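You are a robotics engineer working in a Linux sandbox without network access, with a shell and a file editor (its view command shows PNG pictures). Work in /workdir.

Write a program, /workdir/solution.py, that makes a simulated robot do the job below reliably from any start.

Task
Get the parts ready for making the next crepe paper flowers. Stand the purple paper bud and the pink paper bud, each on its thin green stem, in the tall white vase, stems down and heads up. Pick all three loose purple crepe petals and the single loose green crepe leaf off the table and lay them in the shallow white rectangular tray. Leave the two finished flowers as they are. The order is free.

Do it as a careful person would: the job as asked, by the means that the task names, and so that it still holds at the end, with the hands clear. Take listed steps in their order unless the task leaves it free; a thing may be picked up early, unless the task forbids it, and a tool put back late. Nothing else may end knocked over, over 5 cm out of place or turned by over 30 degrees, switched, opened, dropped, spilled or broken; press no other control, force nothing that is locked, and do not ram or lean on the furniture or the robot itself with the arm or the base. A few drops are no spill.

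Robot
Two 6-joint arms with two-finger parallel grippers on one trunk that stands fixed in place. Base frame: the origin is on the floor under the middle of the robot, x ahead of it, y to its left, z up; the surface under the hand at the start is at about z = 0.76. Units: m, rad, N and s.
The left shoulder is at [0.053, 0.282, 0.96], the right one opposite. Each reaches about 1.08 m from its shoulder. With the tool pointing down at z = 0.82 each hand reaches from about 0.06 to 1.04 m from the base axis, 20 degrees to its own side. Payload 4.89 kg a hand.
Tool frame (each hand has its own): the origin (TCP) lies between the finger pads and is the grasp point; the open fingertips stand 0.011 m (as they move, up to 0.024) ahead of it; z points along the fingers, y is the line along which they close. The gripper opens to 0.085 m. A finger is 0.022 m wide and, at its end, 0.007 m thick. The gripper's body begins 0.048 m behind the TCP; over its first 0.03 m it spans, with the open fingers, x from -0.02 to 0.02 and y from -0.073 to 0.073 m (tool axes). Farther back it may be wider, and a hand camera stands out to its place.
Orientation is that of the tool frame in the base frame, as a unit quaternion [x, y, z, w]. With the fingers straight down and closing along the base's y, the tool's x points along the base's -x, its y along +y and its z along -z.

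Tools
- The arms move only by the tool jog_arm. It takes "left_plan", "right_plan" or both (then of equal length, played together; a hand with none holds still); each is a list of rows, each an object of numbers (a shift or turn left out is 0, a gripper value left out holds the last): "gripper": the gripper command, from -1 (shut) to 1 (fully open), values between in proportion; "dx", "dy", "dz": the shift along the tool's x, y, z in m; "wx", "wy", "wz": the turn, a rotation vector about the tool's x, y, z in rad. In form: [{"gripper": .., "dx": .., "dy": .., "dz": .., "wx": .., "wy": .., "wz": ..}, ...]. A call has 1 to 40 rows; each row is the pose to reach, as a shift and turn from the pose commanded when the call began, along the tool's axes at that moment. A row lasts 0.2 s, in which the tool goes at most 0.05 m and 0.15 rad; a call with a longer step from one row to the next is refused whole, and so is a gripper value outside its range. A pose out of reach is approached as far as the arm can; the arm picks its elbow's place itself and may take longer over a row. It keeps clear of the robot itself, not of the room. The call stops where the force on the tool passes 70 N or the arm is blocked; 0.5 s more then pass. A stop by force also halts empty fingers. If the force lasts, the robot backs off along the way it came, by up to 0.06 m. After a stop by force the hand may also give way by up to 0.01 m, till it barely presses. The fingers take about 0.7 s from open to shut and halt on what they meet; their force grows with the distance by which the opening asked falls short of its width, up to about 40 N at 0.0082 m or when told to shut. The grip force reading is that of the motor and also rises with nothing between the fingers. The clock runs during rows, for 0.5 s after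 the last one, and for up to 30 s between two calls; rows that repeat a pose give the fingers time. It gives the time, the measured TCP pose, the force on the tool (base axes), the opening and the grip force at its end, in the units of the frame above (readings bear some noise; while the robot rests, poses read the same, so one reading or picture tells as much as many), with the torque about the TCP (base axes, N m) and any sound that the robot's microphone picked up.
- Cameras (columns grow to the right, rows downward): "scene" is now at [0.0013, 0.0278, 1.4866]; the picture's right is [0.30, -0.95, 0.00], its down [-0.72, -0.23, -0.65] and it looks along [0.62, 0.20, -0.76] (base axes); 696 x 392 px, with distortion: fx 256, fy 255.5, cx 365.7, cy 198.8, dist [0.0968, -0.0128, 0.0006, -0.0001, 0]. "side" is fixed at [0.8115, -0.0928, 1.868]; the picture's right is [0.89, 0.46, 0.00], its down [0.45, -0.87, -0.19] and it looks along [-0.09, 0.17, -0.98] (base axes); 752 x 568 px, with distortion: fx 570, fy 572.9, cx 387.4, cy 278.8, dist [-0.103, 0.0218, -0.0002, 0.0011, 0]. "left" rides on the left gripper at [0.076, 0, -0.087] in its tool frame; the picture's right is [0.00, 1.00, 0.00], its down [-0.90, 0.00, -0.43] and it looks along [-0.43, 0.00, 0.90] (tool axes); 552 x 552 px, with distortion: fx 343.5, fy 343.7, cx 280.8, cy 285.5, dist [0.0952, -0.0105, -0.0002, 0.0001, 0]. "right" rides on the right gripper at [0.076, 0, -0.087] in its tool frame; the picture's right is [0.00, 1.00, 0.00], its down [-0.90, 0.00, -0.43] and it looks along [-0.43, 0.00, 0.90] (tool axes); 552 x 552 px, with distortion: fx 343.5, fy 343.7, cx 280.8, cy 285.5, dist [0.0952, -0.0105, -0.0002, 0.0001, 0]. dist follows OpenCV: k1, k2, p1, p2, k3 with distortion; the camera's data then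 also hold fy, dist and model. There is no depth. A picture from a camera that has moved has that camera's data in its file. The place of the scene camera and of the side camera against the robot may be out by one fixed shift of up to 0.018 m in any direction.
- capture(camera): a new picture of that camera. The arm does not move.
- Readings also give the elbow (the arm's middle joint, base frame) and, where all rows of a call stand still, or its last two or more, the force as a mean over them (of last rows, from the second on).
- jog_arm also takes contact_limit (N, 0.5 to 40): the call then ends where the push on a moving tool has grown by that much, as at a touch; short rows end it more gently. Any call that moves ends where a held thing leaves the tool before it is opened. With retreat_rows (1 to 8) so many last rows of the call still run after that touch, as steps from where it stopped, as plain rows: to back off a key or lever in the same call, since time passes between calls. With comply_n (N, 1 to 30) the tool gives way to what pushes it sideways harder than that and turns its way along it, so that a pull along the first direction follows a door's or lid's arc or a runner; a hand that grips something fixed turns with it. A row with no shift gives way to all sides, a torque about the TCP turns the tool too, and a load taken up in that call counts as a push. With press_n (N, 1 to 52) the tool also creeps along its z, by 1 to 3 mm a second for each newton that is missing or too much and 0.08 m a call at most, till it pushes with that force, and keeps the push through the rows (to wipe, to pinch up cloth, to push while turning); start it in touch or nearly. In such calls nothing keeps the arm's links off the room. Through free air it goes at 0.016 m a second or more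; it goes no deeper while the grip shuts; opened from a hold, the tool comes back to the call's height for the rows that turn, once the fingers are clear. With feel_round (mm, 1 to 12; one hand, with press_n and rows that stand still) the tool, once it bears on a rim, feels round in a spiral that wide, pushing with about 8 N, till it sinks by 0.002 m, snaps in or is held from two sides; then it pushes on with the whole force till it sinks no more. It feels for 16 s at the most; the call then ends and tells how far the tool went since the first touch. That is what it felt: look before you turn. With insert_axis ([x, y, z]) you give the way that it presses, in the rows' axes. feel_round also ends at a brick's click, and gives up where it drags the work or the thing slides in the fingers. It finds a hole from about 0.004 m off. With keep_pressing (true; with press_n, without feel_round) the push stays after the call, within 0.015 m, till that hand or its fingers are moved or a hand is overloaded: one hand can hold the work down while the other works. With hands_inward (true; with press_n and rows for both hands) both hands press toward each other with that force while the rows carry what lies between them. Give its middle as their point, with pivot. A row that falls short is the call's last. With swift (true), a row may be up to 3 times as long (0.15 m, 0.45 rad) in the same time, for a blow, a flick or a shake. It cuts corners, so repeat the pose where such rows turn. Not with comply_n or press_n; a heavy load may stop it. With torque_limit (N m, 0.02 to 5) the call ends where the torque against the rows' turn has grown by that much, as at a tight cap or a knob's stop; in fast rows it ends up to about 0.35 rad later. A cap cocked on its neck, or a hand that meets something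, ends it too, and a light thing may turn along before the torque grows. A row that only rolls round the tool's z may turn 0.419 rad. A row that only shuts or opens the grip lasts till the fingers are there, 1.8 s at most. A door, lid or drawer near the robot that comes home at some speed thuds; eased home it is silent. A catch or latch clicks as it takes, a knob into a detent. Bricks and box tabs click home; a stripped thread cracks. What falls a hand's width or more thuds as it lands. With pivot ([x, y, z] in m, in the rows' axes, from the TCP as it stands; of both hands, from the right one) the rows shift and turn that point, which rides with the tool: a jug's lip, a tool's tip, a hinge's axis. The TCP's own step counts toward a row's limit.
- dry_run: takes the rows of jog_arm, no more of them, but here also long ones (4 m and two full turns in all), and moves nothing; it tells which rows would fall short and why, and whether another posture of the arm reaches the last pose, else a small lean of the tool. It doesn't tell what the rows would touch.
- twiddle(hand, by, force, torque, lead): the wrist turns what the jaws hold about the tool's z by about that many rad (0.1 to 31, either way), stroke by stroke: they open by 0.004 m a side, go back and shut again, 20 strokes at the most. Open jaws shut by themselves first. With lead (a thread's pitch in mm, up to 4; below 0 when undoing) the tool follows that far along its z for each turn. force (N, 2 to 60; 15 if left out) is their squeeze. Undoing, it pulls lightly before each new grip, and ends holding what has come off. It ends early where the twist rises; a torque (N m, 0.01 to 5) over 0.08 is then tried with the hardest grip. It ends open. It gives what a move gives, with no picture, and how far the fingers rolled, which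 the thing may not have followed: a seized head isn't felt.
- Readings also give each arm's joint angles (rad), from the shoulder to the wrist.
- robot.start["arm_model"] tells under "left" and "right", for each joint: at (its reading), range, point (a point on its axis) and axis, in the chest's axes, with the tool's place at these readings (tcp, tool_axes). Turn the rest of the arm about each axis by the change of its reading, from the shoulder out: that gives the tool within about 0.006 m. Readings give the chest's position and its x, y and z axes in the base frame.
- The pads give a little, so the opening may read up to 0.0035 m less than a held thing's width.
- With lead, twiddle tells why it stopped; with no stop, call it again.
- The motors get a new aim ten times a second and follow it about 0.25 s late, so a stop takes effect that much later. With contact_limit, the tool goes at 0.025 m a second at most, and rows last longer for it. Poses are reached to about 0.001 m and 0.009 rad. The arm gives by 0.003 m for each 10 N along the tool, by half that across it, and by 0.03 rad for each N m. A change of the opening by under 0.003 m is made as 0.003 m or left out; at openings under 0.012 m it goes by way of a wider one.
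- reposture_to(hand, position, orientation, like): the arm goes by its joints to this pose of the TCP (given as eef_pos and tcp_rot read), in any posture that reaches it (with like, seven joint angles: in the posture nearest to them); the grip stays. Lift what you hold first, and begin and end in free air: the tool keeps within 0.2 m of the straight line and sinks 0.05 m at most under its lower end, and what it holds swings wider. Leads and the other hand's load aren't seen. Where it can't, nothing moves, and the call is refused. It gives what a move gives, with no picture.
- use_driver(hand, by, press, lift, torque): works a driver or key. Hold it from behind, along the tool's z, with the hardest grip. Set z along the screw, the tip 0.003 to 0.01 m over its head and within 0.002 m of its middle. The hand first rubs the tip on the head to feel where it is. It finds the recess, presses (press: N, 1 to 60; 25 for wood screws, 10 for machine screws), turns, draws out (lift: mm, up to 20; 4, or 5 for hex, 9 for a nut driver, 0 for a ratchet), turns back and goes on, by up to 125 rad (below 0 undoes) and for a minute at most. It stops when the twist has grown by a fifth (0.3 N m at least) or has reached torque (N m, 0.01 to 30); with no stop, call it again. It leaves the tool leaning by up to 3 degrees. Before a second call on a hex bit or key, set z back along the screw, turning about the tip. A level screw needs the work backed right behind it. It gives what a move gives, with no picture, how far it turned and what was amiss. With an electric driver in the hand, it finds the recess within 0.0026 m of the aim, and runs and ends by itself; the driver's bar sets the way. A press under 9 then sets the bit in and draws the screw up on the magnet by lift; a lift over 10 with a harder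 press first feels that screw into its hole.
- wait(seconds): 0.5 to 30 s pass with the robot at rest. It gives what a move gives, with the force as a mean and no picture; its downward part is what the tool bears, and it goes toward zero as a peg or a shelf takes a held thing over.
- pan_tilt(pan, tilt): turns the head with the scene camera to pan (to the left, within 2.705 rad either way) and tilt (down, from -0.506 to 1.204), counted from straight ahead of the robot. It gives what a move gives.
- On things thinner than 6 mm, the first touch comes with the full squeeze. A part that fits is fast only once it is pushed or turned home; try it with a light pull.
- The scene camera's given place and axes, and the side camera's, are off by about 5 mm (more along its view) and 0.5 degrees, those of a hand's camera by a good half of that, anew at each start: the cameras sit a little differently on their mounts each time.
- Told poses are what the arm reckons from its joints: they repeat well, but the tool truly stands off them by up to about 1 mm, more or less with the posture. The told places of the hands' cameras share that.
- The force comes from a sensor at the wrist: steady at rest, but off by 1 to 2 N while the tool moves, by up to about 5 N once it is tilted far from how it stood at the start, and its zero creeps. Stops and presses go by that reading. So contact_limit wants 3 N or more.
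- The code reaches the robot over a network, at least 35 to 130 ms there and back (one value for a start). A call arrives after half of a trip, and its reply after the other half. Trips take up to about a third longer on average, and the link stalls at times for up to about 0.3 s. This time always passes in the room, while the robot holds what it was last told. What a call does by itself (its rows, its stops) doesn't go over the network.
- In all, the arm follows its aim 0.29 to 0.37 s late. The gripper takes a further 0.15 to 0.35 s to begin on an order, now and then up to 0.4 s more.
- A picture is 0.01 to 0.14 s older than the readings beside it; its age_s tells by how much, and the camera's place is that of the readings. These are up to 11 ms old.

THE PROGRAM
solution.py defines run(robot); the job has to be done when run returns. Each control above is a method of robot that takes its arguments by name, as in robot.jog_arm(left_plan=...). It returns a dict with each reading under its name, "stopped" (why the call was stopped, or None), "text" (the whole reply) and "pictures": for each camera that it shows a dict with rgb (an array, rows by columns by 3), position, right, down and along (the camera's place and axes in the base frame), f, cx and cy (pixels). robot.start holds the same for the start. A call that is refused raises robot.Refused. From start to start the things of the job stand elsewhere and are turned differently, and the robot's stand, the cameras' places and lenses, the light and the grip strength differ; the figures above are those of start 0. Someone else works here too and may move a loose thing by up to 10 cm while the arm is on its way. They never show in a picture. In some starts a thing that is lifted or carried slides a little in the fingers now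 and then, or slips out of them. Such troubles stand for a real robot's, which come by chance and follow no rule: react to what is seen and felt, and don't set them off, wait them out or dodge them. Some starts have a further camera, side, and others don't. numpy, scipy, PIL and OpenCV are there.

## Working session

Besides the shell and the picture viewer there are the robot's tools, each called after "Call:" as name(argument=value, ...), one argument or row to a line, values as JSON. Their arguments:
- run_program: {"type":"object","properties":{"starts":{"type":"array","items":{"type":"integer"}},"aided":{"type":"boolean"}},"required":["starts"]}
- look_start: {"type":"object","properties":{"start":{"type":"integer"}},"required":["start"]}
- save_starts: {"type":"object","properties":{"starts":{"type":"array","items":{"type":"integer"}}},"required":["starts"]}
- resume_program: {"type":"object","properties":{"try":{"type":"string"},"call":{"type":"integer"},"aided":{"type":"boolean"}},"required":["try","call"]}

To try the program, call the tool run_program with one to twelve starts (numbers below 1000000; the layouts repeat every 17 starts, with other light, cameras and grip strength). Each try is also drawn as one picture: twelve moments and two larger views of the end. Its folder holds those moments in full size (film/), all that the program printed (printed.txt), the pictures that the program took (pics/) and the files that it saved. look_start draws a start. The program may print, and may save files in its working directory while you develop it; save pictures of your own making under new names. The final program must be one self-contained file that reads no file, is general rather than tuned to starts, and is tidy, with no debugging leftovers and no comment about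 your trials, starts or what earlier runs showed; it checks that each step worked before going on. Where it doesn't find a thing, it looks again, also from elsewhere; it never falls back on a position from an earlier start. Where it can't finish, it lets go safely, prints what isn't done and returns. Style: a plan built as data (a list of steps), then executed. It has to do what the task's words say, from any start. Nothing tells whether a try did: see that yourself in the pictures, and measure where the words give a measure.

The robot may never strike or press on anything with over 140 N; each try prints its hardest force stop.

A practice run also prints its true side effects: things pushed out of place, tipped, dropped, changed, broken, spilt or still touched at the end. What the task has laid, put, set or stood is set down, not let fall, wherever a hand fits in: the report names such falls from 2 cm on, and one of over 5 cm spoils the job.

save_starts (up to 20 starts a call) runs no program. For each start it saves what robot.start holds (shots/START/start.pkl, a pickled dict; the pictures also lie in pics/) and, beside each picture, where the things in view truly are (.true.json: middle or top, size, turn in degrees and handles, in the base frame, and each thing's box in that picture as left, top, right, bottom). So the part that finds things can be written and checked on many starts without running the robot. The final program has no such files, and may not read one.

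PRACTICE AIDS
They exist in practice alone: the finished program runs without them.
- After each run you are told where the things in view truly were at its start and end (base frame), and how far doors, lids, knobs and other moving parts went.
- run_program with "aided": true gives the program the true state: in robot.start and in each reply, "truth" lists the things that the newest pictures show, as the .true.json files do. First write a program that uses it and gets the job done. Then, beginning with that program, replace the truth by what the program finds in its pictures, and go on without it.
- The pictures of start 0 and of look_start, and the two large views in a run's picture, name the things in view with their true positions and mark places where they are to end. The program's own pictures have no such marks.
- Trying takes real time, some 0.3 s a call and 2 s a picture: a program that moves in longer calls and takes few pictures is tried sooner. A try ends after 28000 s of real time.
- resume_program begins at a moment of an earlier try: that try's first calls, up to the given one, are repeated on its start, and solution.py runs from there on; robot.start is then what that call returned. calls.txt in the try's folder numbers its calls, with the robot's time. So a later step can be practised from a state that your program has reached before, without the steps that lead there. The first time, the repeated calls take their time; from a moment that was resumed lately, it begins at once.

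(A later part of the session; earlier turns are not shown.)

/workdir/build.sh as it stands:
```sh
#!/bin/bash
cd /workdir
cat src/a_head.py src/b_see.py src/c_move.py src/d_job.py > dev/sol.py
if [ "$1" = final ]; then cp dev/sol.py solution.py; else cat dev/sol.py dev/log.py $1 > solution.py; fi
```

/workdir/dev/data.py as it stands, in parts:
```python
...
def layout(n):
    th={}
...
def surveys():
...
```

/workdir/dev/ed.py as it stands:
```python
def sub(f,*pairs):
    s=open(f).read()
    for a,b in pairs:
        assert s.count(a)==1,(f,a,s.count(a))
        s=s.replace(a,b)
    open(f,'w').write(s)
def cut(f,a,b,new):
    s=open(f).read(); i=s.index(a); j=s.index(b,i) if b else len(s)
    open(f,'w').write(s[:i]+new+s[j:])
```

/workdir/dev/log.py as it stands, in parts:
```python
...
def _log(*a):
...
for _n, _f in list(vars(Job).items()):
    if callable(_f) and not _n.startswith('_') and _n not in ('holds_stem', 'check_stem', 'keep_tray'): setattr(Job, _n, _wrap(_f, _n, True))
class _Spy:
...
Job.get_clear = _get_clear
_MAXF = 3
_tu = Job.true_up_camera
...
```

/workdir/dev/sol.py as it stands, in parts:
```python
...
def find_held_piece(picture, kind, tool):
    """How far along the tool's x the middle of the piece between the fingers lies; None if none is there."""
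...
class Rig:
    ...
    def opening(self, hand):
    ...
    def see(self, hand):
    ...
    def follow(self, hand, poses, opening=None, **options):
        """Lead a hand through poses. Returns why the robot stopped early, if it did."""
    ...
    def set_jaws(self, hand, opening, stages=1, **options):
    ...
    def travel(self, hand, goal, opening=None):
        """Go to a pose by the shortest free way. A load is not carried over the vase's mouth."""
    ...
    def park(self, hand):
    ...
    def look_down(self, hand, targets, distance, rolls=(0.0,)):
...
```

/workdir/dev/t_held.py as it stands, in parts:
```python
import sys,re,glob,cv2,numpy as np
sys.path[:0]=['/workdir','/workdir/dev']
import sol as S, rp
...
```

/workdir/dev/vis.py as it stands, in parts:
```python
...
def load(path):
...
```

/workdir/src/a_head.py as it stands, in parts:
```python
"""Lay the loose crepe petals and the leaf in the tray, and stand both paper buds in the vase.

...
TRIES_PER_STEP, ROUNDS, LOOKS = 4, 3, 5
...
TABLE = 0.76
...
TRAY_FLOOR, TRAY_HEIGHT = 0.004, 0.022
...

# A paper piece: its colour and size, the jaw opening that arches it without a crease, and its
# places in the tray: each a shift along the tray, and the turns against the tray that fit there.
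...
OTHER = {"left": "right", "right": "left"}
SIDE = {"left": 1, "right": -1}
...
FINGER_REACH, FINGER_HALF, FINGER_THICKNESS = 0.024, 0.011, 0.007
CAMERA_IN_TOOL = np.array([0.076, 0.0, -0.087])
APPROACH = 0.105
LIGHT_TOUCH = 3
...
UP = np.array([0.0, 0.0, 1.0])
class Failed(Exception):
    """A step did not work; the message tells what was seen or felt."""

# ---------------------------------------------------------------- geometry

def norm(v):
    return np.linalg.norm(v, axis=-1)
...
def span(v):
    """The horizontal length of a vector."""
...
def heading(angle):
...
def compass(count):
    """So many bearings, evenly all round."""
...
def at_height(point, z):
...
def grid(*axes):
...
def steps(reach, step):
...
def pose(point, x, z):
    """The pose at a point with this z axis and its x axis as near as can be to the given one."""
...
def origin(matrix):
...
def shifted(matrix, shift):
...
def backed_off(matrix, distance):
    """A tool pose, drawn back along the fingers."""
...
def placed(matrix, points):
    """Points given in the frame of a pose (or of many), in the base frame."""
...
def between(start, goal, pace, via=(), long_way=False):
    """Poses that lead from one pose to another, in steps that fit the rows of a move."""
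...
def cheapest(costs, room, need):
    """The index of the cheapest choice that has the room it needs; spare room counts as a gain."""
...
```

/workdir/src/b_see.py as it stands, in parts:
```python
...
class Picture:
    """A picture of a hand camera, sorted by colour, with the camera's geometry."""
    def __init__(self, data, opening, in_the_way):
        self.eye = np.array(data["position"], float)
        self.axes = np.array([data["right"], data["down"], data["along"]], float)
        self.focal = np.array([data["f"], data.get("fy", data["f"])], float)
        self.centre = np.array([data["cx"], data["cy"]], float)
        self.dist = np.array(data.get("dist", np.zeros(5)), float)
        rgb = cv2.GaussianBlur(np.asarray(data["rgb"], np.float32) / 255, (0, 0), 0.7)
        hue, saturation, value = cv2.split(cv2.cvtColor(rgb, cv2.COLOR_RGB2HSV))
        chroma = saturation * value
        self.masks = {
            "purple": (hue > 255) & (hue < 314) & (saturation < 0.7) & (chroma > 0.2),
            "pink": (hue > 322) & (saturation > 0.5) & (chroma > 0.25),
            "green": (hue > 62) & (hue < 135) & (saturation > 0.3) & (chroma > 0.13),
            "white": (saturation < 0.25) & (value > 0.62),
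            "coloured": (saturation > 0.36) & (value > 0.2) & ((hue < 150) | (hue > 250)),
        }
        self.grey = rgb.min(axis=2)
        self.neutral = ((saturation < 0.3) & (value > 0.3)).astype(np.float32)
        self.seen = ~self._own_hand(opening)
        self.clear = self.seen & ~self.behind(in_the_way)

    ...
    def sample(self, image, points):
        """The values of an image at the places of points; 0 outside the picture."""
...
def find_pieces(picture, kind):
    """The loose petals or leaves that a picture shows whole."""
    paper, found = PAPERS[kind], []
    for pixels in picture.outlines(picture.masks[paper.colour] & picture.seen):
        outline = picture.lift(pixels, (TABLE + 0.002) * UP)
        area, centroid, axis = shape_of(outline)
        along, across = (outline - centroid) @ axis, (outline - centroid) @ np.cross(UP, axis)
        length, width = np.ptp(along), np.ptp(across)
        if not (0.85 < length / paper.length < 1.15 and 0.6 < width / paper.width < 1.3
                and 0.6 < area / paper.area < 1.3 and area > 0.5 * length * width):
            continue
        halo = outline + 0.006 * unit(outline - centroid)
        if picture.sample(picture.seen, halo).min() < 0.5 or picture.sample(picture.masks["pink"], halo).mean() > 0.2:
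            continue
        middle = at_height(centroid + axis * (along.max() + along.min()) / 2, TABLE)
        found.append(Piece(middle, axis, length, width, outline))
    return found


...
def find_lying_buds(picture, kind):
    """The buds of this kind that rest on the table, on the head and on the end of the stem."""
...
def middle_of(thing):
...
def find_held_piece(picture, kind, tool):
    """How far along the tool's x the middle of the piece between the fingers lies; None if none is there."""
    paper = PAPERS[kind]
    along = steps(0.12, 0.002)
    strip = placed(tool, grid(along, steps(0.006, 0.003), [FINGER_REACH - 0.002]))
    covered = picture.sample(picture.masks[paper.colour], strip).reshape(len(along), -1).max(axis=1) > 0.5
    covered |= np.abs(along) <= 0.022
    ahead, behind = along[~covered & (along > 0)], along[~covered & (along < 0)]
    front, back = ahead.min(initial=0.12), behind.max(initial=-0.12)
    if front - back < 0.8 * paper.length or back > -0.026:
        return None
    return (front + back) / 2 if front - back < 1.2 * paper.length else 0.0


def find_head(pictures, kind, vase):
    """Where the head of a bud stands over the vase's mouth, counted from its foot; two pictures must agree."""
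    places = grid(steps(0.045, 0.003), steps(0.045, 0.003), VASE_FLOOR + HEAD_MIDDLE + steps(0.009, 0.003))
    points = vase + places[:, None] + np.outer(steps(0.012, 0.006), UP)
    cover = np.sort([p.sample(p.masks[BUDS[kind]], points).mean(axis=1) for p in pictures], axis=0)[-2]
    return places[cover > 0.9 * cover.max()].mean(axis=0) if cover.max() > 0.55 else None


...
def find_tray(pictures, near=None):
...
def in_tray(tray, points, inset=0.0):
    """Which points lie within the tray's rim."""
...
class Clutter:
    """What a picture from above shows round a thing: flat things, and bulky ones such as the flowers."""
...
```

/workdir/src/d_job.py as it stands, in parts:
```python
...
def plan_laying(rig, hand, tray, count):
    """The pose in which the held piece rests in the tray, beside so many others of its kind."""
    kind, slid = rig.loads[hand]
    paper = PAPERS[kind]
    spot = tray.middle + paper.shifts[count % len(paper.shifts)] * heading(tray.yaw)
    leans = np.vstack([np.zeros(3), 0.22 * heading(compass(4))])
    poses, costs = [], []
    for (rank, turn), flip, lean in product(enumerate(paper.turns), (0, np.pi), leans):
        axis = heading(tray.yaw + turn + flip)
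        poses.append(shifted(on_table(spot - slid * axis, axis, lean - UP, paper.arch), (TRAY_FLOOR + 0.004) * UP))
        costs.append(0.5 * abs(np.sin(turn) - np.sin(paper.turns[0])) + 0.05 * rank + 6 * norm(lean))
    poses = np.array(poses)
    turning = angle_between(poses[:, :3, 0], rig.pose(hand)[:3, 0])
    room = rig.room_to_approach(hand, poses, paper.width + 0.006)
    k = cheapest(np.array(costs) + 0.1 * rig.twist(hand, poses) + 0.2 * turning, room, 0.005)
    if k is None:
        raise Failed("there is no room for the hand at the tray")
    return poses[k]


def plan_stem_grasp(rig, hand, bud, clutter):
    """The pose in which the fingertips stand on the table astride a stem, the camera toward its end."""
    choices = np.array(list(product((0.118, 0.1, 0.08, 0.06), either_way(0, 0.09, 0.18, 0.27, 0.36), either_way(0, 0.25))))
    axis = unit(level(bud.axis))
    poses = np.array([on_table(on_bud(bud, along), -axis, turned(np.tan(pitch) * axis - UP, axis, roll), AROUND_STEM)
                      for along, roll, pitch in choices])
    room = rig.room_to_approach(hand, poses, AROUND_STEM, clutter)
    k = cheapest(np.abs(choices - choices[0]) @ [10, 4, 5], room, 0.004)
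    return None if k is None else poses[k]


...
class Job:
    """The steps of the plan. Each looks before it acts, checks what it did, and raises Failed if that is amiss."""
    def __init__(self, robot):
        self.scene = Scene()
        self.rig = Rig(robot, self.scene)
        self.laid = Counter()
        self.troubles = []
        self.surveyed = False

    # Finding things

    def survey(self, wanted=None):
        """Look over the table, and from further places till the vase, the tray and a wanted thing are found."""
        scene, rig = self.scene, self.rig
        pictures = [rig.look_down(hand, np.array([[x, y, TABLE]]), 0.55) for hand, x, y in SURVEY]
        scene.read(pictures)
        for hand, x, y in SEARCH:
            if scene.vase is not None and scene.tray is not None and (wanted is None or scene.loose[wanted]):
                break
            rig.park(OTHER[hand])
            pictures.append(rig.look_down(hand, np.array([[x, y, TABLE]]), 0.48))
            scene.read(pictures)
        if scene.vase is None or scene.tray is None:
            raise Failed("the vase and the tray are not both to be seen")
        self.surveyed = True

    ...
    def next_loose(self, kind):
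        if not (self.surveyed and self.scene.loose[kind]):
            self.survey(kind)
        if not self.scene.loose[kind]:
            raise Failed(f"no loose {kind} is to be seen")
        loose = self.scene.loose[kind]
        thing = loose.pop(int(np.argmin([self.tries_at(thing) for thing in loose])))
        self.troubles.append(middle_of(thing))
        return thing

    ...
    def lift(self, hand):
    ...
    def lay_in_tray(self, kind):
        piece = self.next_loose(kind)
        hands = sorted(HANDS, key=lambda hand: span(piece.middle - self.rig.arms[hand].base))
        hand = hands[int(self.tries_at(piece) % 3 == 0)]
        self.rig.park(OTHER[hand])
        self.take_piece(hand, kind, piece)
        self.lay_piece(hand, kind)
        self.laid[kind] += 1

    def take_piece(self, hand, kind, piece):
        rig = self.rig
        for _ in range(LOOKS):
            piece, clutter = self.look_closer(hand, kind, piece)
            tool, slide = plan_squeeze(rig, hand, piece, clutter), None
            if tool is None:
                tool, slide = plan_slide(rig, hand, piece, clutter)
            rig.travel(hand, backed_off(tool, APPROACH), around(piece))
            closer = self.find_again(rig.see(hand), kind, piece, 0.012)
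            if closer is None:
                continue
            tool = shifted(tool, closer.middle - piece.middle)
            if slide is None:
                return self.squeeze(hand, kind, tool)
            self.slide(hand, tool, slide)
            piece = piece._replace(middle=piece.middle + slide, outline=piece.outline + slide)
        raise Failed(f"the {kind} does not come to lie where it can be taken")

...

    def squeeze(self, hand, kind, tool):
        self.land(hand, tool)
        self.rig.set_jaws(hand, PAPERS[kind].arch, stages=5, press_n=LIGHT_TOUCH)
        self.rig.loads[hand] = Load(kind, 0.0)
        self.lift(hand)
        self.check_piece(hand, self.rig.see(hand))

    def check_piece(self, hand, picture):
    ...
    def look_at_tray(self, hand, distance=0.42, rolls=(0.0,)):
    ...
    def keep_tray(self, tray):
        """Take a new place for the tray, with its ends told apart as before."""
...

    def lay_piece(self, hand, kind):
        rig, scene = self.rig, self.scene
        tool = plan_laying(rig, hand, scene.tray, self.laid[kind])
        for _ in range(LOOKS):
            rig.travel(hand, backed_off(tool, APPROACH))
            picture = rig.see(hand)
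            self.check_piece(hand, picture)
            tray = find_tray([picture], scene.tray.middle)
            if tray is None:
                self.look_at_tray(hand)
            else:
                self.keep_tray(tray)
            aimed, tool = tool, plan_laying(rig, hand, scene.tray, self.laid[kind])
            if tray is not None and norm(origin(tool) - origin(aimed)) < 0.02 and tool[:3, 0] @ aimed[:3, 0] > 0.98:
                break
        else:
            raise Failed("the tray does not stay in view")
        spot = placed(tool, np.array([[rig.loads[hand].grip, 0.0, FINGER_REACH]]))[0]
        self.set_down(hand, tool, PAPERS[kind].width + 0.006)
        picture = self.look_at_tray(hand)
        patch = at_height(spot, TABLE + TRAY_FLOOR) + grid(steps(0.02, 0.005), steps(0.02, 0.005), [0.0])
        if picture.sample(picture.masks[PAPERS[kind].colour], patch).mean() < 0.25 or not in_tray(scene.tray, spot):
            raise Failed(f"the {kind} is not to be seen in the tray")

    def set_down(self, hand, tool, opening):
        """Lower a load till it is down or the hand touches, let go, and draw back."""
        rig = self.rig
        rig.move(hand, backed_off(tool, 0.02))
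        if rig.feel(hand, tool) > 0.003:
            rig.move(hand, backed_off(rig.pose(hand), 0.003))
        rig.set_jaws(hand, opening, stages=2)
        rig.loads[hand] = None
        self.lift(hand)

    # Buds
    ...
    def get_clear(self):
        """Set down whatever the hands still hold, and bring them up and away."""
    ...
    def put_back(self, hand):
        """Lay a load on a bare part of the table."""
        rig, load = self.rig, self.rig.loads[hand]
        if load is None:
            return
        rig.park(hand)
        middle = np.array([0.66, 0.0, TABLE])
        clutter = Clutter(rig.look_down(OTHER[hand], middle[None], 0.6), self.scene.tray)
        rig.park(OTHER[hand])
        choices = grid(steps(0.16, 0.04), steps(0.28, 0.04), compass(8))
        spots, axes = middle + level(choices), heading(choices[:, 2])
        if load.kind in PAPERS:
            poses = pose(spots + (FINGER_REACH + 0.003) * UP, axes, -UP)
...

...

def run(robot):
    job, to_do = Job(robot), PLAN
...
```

```bash
cd /workdir && python - <<'E'
import sys; sys.path.insert(0,'dev')
from ed import sub,cut
cut('src/a_head.py','# A paper piece: its colour','BUDS =','''# A paper piece: its colour and size, how far ahead of the grasp point its ridge lies when held, and
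# its places in the tray: the shifts along the tray, and the turns against the tray that fit there.
Paper = namedtuple("Paper", "colour length width area ridge shifts turns")
PAPERS = {
    "petal": Paper("purple", 0.088, 0.047, 0.0027, 0.005, (-0.034, 0.034, 0.0), (1.57, 1.3, 1.84, 1.0, 2.14)),
    "leaf": Paper("green", 0.160, 0.038, 0.0040, 0.02, (0.0,), (0.56, -0.56)),
}
# Squeezed to this part of its width, a piece arches and is held, but does not crease.
ARCH = 0.52
''')
sub('src/a_head.py',('APPROACH = 0.105','APPROACH, HOVER = 0.105, 0.038'),
('''

# ---------------------------------------------------------------- geometry''','''

class Missing(Failed):
    """A thing was not found, though the whole table was searched."""


# ---------------------------------------------------------------- geometry'''))
sub('src/b_see.py',('(saturation < 0.7) & (chroma > 0.2)','((saturation < 0.7) | (hue < 297)) & (chroma > 0.2)'),
('''0.6 < width / paper.width < 1.3
                and 0.6 < area''','''0.4 < width / paper.width < 1.3
                and 0.4 < area'''))
cut('src/b_see.py','    strip = placed(tool, grid(along, steps(0.006','def find_head','''    strip = placed(tool, grid(along, steps(0.009, 0.003), [paper.ridge]))
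    covered = picture.sample(picture.masks[paper.colour], strip).reshape(len(along), -1).max(axis=1) > 0.5
    if covered[np.abs(along + 0.009) < 0.026].mean() < 0.3:
        return None
    bare = ~covered & (np.abs(along) > 0.025)
    front, back = along[bare & (along > 0)].min(initial=0.12), along[bare & (along < 0)].max(initial=-0.12)
    return np.median([front - paper.length / 2, back + paper.length / 2, 0.0])


''')
sub('src/d_job.py',("lean - UP, paper.arch)","lean - UP, rig.opening(hand))"),
('raise Failed(f"no loose {kind} is to be seen")','raise Missing(f"no loose {kind} is to be seen")'),
("return self.squeeze(hand, kind, tool)","return self.squeeze(hand, kind, tool, ARCH * closer.width)"),
("def squeeze(self, hand, kind, tool):","def squeeze(self, hand, kind, tool, opening):"),
("PAPERS[kind].arch, stages=5","opening, stages=5"),
('''                self.surveyed = False
                self.get_clear()
''','''                if isinstance(trouble, Missing):
                    break
                self.surveyed = False
                self.get_clear()
'''),
('''            rig.loads[hand] = None

    def put_back''','''            rig.set_jaws(hand, PAPERS[load.kind].width)
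            rig.loads[hand] = None

    def put_back'''),
('''        rig.park(hand)
        middle = np.array([0.66, 0.0, TABLE])
        clutter = Clutter(rig.look_down(OTHER[hand], middle[None], 0.6), self.scene.tray)
        rig.park(OTHER[hand])
        choices = grid(steps(0.16, 0.04), steps(0.28, 0.04), compass(8))
''','''        rig.park(OTHER[hand])
        middle = np.array([0.64, 0.1 * SIDE[hand], TABLE])
        clutter = Clutter(rig.look_down(hand, middle[None], 0.56), self.scene.tray)
        choices = grid(steps(0.12, 0.04), steps(0.24, 0.04), compass(8))
'''))
sub('src/d_job.py',('''def plan_stem_grasp(''','''def plan_way_in(rig, hand, hover):
    """The pose beside the tray from which a piece is carried in, so low that it cannot fall far."""
    starts = shifted(np.repeat(hover[None], 12, axis=0), 0.15 * heading(compass(12)))
    room = np.min([rig.room(hand, poses) for poses in (starts, backed_off(starts, APPROACH), (starts + hover) / 2)], axis=0)
    k = cheapest(10 * span(origin(starts) - origin(rig.pose(hand))), room, 0.012)
    return hover if k is None else starts[k]


def plan_stem_grasp('''))
cut('src/d_job.py','    def lay_piece(','    def set_down','''    def lay_piece(self, hand, kind):
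        rig, scene = self.rig, self.scene
        tool = plan_laying(rig, hand, scene.tray, self.laid[kind])
        for _ in range(LOOKS):
            rig.travel(hand, plan_way_in(rig, hand, backed_off(tool, HOVER)))
            self.check_piece(hand, rig.see(hand))
            stopped = rig.follow(hand, between(rig.pose(hand), backed_off(tool, HOVER), 0.025))
            picture = rig.see(hand)
            if stopped:
                self.check_piece(hand, picture)
            tray = find_tray([picture], scene.tray.middle)
            if tray is None:
                self.look_at_tray(hand)
            else:
                self.keep_tray(tray)
            aimed, tool = tool, plan_laying(rig, hand, scene.tray, self.laid[kind])
            if tray is not None and span(origin(tool) - origin(aimed)) < 0.03 and tool[:3, 0] @ aimed[:3, 0] > 0.98:
                break
        else:
            raise Failed("the tray does not stay in view")
        spot = placed(tool, np.array([[rig.loads[hand].grip, 0.0, FINGER_REACH]]))[0]
        self.set_down(hand, tool, PAPERS[kind].width + 0.006)
        picture = self.look_at_tray(hand)
        patch = at_height(spot, TABLE + TRAY_FLOOR) + grid(steps(0.02, 0.005), steps(0.02, 0.005), [0.0])
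        if picture.sample(picture.masks[PAPERS[kind].colour], patch).mean() < 0.25 or not in_tray(scene.tray, spot):
            raise Failed(f"the {kind} is not to be seen in the tray")

''')
E
./build.sh; python dev/t_held.py 011_start0 011_start1 011_start2 011_start14
cat > dev/t_see.py <<'E'
import sys,time; sys.path[:0]=['/workdir/dev']
from data import *; import sol as S, itertools, cv2
np.set_printoptions(precision=1,suppress=True)
for n,ps in itertools.chain(surveys(),starts() if len(sys.argv)>1 else []):
    L=layout(n); P=[S.Picture(p,0.085,np.zeros((0,4))) for p in ps]
    s=f'{n} '
    for k,nm in (('petal','crepe petal'),('leaf','crepe leaf')):
        F=[f for p in P for f in S.find_pieces(p,k)]; C=np.array([t['centre'] for t in L[nm]])
        d=np.array([S.span(C-f.middle) for f in F]).reshape(-1,len(C))
        s+=f' {k} {(d<0.02).sum(0)} fp{(d.min(1)>0.02).sum()} e{d.min(1).max()*1000 if len(d) else 0:.0f}'
        if len(F): s+=' %.0f-%.0f'%(min([f.width for f in F])*1000,max([f.width for f in F])*1000)
    for k,T in zip(S.BUDS,L['paper bud']):
        F=[b for p in P for b in S.find_lying_buds(p,k)]
        s+=f' {k[:3]} '+','.join('%.0f'%(S.span(S.middle_of(b)-T['centre'])*1000) for b in F)
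    print(s)
E
python dev/t_see.py 1
```

```text
011_start0 39 leaf logged 0.0029 now 0.0 true [-0.002 -0.001  0.02 ]
011_start0 41 leaf logged 0.0039 now 0.0 true [-0.003 -0.001  0.02 ]
011_start0 69 petal logged -0.013 now 0.0 true [-0.005  0.     0.008]
011_start0 72 petal logged -0.013 now 0.0 true [-0.003  0.     0.008]
011_start0 89 petal logged -0.014 now 0.0 true [-0.005  0.     0.01 ]
011_start0 91 petal logged 0.0 now 0.0 true [-0.003  0.002  0.011]
011_start0 106 petal logged -0.016 now 0.0 true [-0.004  0.001  0.01 ]
011_start0 108 petal logged 0.0 now 0.0 true [-0.002  0.002  0.01 ]
011_start1 40 leaf logged 0.0 now 0.0 true [-0.001 -0.001  0.019]
011_start1 44 leaf logged -0.001 now 0.0 true [-0.001 -0.001  0.02 ]
011_start1 60 petal logged 0.0 now 0.0 true [0.001 0.002 0.01 ]
011_start1 62 petal logged None now 0.0 true [ 0.013 -0.003  0.021]
011_start1 63 petal logged None now 0.0 true [ 0.013 -0.003  0.02 ]
011_start1 84 petal logged 0.0 now 0.0 true [-0.001 -0.001  0.007]
011_start1 87 petal logged 0.0019 now 0.002 true [0.011 0.002 0.015]
011_start1 115 petal logged None now None true [-0.     0.007  0.118]
011_start1 116 petal logged None now None true [-0.     0.007  0.118]
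011_start1 137 petal logged None now None true [0.045 0.004 0.109]
011_start1 158 petal logged None now None true [0.004 0.008 0.118]
011_start2 40 leaf logged 0.0020 now 0.0 true [-0.002 -0.002  0.02 ]
011_start2 43 leaf logged 0.0010 now 0.0 true [-0.002 -0.001  0.02 ]
011_start2 59 petal logged None now 0.0 true [ 0.005 -0.001  0.01 ]
011_start2 60 petal logged None now 0.0 true [ 0.005 -0.001  0.01 ]
011_start2 91 petal logged -0.014 now 0.0 true [ 0.    -0.001  0.007]
011_start2 94 petal logged -0.015 now 0.0 true [-0.    -0.001  0.007]
011_start2 110 petal logged 0.0 now 0.0 true [-0.003 -0.     0.007]
011_start2 113 petal logged -0.003 now 0.004 true [0.007 0.001 0.012]
011_start14 38 leaf logged -0.003 now 0.0 true [-0.001 -0.001  0.019]
011_start14 40 leaf logged -0.002 now 0.0 true [-0.001 -0.001  0.02 ]
011_start14 69 petal logged None now 0.0 true [-0.002 -0.     0.008]
011_start14 70 petal logged None now 0.0 true [-0.002 -0.     0.008]
011_start14 92 petal logged 0.0 now 0.0 true [-0.001  0.002  0.007]
011_start14 95 petal logged 0.0 now 0.0 true [-0.001  0.002  0.007]
011_start14 119 petal logged -0.019 now -0.004 true [-0.003  0.     0.007]
011_start14 121 petal logged -0.022 now -0.004 true [-0.003  0.     0.007]
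011_start14 147 petal logged -0.001 now 0.006 true [-0.002  0.005  0.02 ]
011_start14 149 petal logged 0.0 now 0.016 true [-0.002  0.005  0.02 ]
011_start14 151 petal logged 0.0029 now 0.014 true [-0.002  0.005  0.02 ]
34  petal [2 3 3] fp0 e8 45-48 leaf [1] fp0 e5 40-40 pur 2,3,6 pin 2,4,6
35  petal [2 2 2] fp0 e5 46-48 leaf [1] fp0 e3 38-38 pur 4,5,3 pin 4,5,3
36  petal [2 2 2] fp0 e5 45-47 leaf [1] fp0 e4 39-39 pur 5,5 pin 6,5
37  petal [2 3 3] fp0 e8 46-48 leaf [1] fp0 e6 40-40 pur 4 pin 3,4
38  petal [2 3 2] fp0 e9 44-47 leaf [1] fp0 e5 38-38 pur 3,2 pin 3,2,3
39  petal [2 2 3] fp0 e12 45-47 leaf [1] fp0 e11 40-40 pur 5,3 pin 5,3
43  petal [2 2 2] fp0 e11 44-47 leaf [1] fp0 e6 38-38 pur 4,10,6,7 pin 11,5,7
44  petal [2 3 3] fp0 e5 45-48 leaf [1] fp0 e2 39-39 pur 4,4 pin 4,3,2
46  petal [2 3 2] fp0 e5 45-47 leaf [1] fp0 e4 39-39 pur 2,1 pin 2,2
47  petal [2 2 2] fp0 e2 44-47 leaf [1] fp0 e2 38-38 pur 0,1 pin 1,2
48  petal [2 3 3] fp0 e9 46-48 leaf [1] fp0 e6 40-40 pur 4,2 pin 2,3
49  petal [2 2 2] fp0 e5 46-48 leaf [1] fp0 e2 39-39 pur 1 pin 5,3
0  petal [2 1 1] fp0 e10 47-47 leaf [1] fp0 e6 38-38 pur 12 pin 11
1  petal [1 1 1] fp0 e8 46-48 leaf [1] fp0 e2 39-39 pur 10,4 pin 14
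2  petal [2 1 1] fp0 e8 46-47 leaf [1] fp0 e5 39-39 pur  pin 
3  petal [2 1 1] fp0 e6 44-47 leaf [1] fp0 e4 37-37 pur  pin 
4  petal [2 1 1] fp0 e5 45-46 leaf [1] fp0 e5 38-38 pur 3 pin 3
5  petal [2 1 0] fp0 e6 45-47 leaf [1] fp0 e2 40-40 pur  pin 
6  petal [1 1 1] fp0 e7 45-46 leaf [1] fp0 e4 39-39 pur 4 pin 10,3
7  petal [2 1 0] fp0 e9 45-47 leaf [2] fp0 e7 35-38 pur 8,6 pin 7,6
8  petal [2 1 0] fp0 e6 46-48 leaf [1] fp0 e5 39-39 pur 6 pin 6
9  petal [2 1 1] fp0 e8 44-47 leaf [1] fp0 e7 37-37 pur 2,9 pin 1,9
10  petal [2 1 2] fp0 e9 46-49 leaf [1] fp0 e2 38-38 pur 7 pin 7
11  petal [2 1 1] fp0 e11 44-48 leaf [1] fp0 e9 37-37 pur 9 pin 
12  petal [2 2 1] fp0 e8 44-46 leaf [1] fp0 e4 37-37 pur 2 pin 2
13  petal [2 1 1] fp0 e8 45-46 leaf [1] fp0 e5 39-39 pur 14,4 pin 
14  petal [1 1 1] fp0 e6 47-48 leaf [1] fp0 e7 38-38 pur  pin 
15  petal [1 1 1] fp0 e8 44-46 leaf [1] fp0 e5 38-38 pur  pin 
16  petal [1 1 0] fp0 e10 46-48 leaf [1] fp0 e7 37-37 pur 6 pin 6
17  petal [1 1 1] fp0 e6 45-48 leaf [1] fp0 e5 38-38 pur 4 pin 5
18  petal [1 1 1] fp0 e8 46-47 leaf [1] fp0 e4 37-37 pur 4 pin 4
19  petal [2 2 1] fp0 e13 45-47 leaf [1] fp0 e6 39-39 pur  pin 
20  petal [2 1 1] fp0 e9 44-46 leaf [1] fp0 e6 39-39 pur 1 pin 2
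21  petal [2 1 1] fp0 e3 45-47 leaf [1] fp0 e2 38-38 pur 4 pin 
22  petal [2 2 1] fp0 e8 45-47 leaf [2] fp0 e5 34-39 pur 6 pin 7
23  petal [2 1 1] fp0 e10 45-46 leaf [1] fp0 e7 40-40 pur  pin 
24  petal [2 1 0] fp0 e4 45-46 leaf [2] fp0 e6 35-39 pur 4 pin 5,2
25  petal [2 2 0] fp0 e5 43-46 leaf [1] fp0 e5 38-38 pur  pin 
26  petal [2 1 1] fp0 e5 45-47 leaf [1] fp0 e7 39-39 pur 4 pin 4
27  petal [2 2 1] fp0 e4 45-47 leaf [2] fp0 e7 34-38 pur 6 pin 7
28  petal [2 1 1] fp0 e3 44-46 leaf [1] fp0 e2 37-37 pur  pin 
29  petal [2 1 1] fp0 e6 45-47 leaf [1] fp0 e4 38-38 pur 6 pin 5
30  petal [2 2 1] fp0 e10 46-49 leaf [1] fp0 e4 39-39 pur 3 pin 1
31  petal [2 1 1] fp0 e6 46-47 leaf [2] fp0 e6 35-38 pur  pin 
32  petal [2 2 1] fp0 e6 45-47 leaf [1] fp0 e3 38-38 pur  pin 
33  petal [2 2 1] fp0 e8 44-46 leaf [1] fp0 e7 38-38 pur  pin 
1000  petal [2 2 1] fp0 e6 45-47 leaf [1] fp0 e5 39-39 pur  pin 
5003  petal [2 1 1] fp0 e9 44-45 leaf [1] fp0 e8 37-37 pur 12 pin 
90001  petal [1 1 2] fp0 e8 43-46 leaf [1] fp0 e5 37-37 pur  pin 9
```

```bash
cd /workdir && python - <<'E'
import sys; sys.path.insert(0,'dev')
from ed import sub,cut
cut('src/d_job.py','    def lay_piece(','    def set_down','''    def lay_piece(self, hand, kind):
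        rig, scene = self.rig, self.scene
        tool = plan_laying(rig, hand, scene.tray, self.laid[kind])
        for _ in range(LOOKS):
            rig.travel(hand, plan_way_in(rig, hand, backed_off(tool, HOVER)))
            self.check_piece(hand, rig.see(hand))
            stopped = rig.follow(hand, between(rig.pose(hand), backed_off(tool, HOVER), 0.025))
            picture = rig.see(hand)
            if stopped and find_held_piece(picture, kind, rig.pose(hand)) is None:
                rig.loads[hand] = None
                return self.lift(hand)
            tray = find_tray([picture], scene.tray.middle)
            if tray is None:
                self.look_at_tray(hand)
            else:
                self.keep_tray(tray)
            aimed, tool = tool, plan_laying(rig, hand, scene.tray, self.laid[kind])
            if tray is not None and span(origin(tool) - origin(aimed)) < 0.03 and tool[:3, 0] @ aimed[:3, 0] > 0.98:
                return self.set_down(hand, tool, PAPERS[kind].width + 0.006)
        raise Failed("the tray does not stay in view")

    def check_tray(self, hand, kind):
        """More of the tray must be covered in the colour of this kind than before."""
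        paper, picture = PAPERS[kind], self.look_at_tray(hand)
        floor = self.scene.tray.middle + grid(steps(0.11, 0.002), steps(0.11, 0.002), [2 * TRAY_FLOOR])
        covered = picture.sample(picture.masks[paper.colour], floor[in_tray(self.scene.tray, floor)]).sum() * 0.002 ** 2
        if covered < self.covered[kind] + 0.15 * paper.area:
            raise Failed(f"the {kind} is not to be seen in the tray")
        self.covered[kind] = covered
        self.laid[kind] += 1

''')
sub('src/d_job.py',('''        self.lay_piece(hand, kind)
        self.laid[kind] += 1
''','''        self.lay_piece(hand, kind)
        self.check_tray(hand, kind)
'''),('self.laid = Counter()','self.laid, self.covered = Counter(), Counter()'))
sub('dev/log.py',("'holds_stem', 'check_stem', 'keep_tray'","'holds_stem', 'check_stem', 'keep_tray', 'tries_at', 'find_again'"),("_MAXF = 3","_MAXF = 5"),
("def run(robot):","""_ct = Job.check_tray
def _check_tray(self, hand, kind):
    _ct(self, hand, kind); _log('  covered', {k: round(v / PAPERS[k].area, 2) for k, v in self.covered.items()})
Job.check_tray = _check_tray
def run(robot):"""))
E
./build.sh
```

```text
(no output)
```

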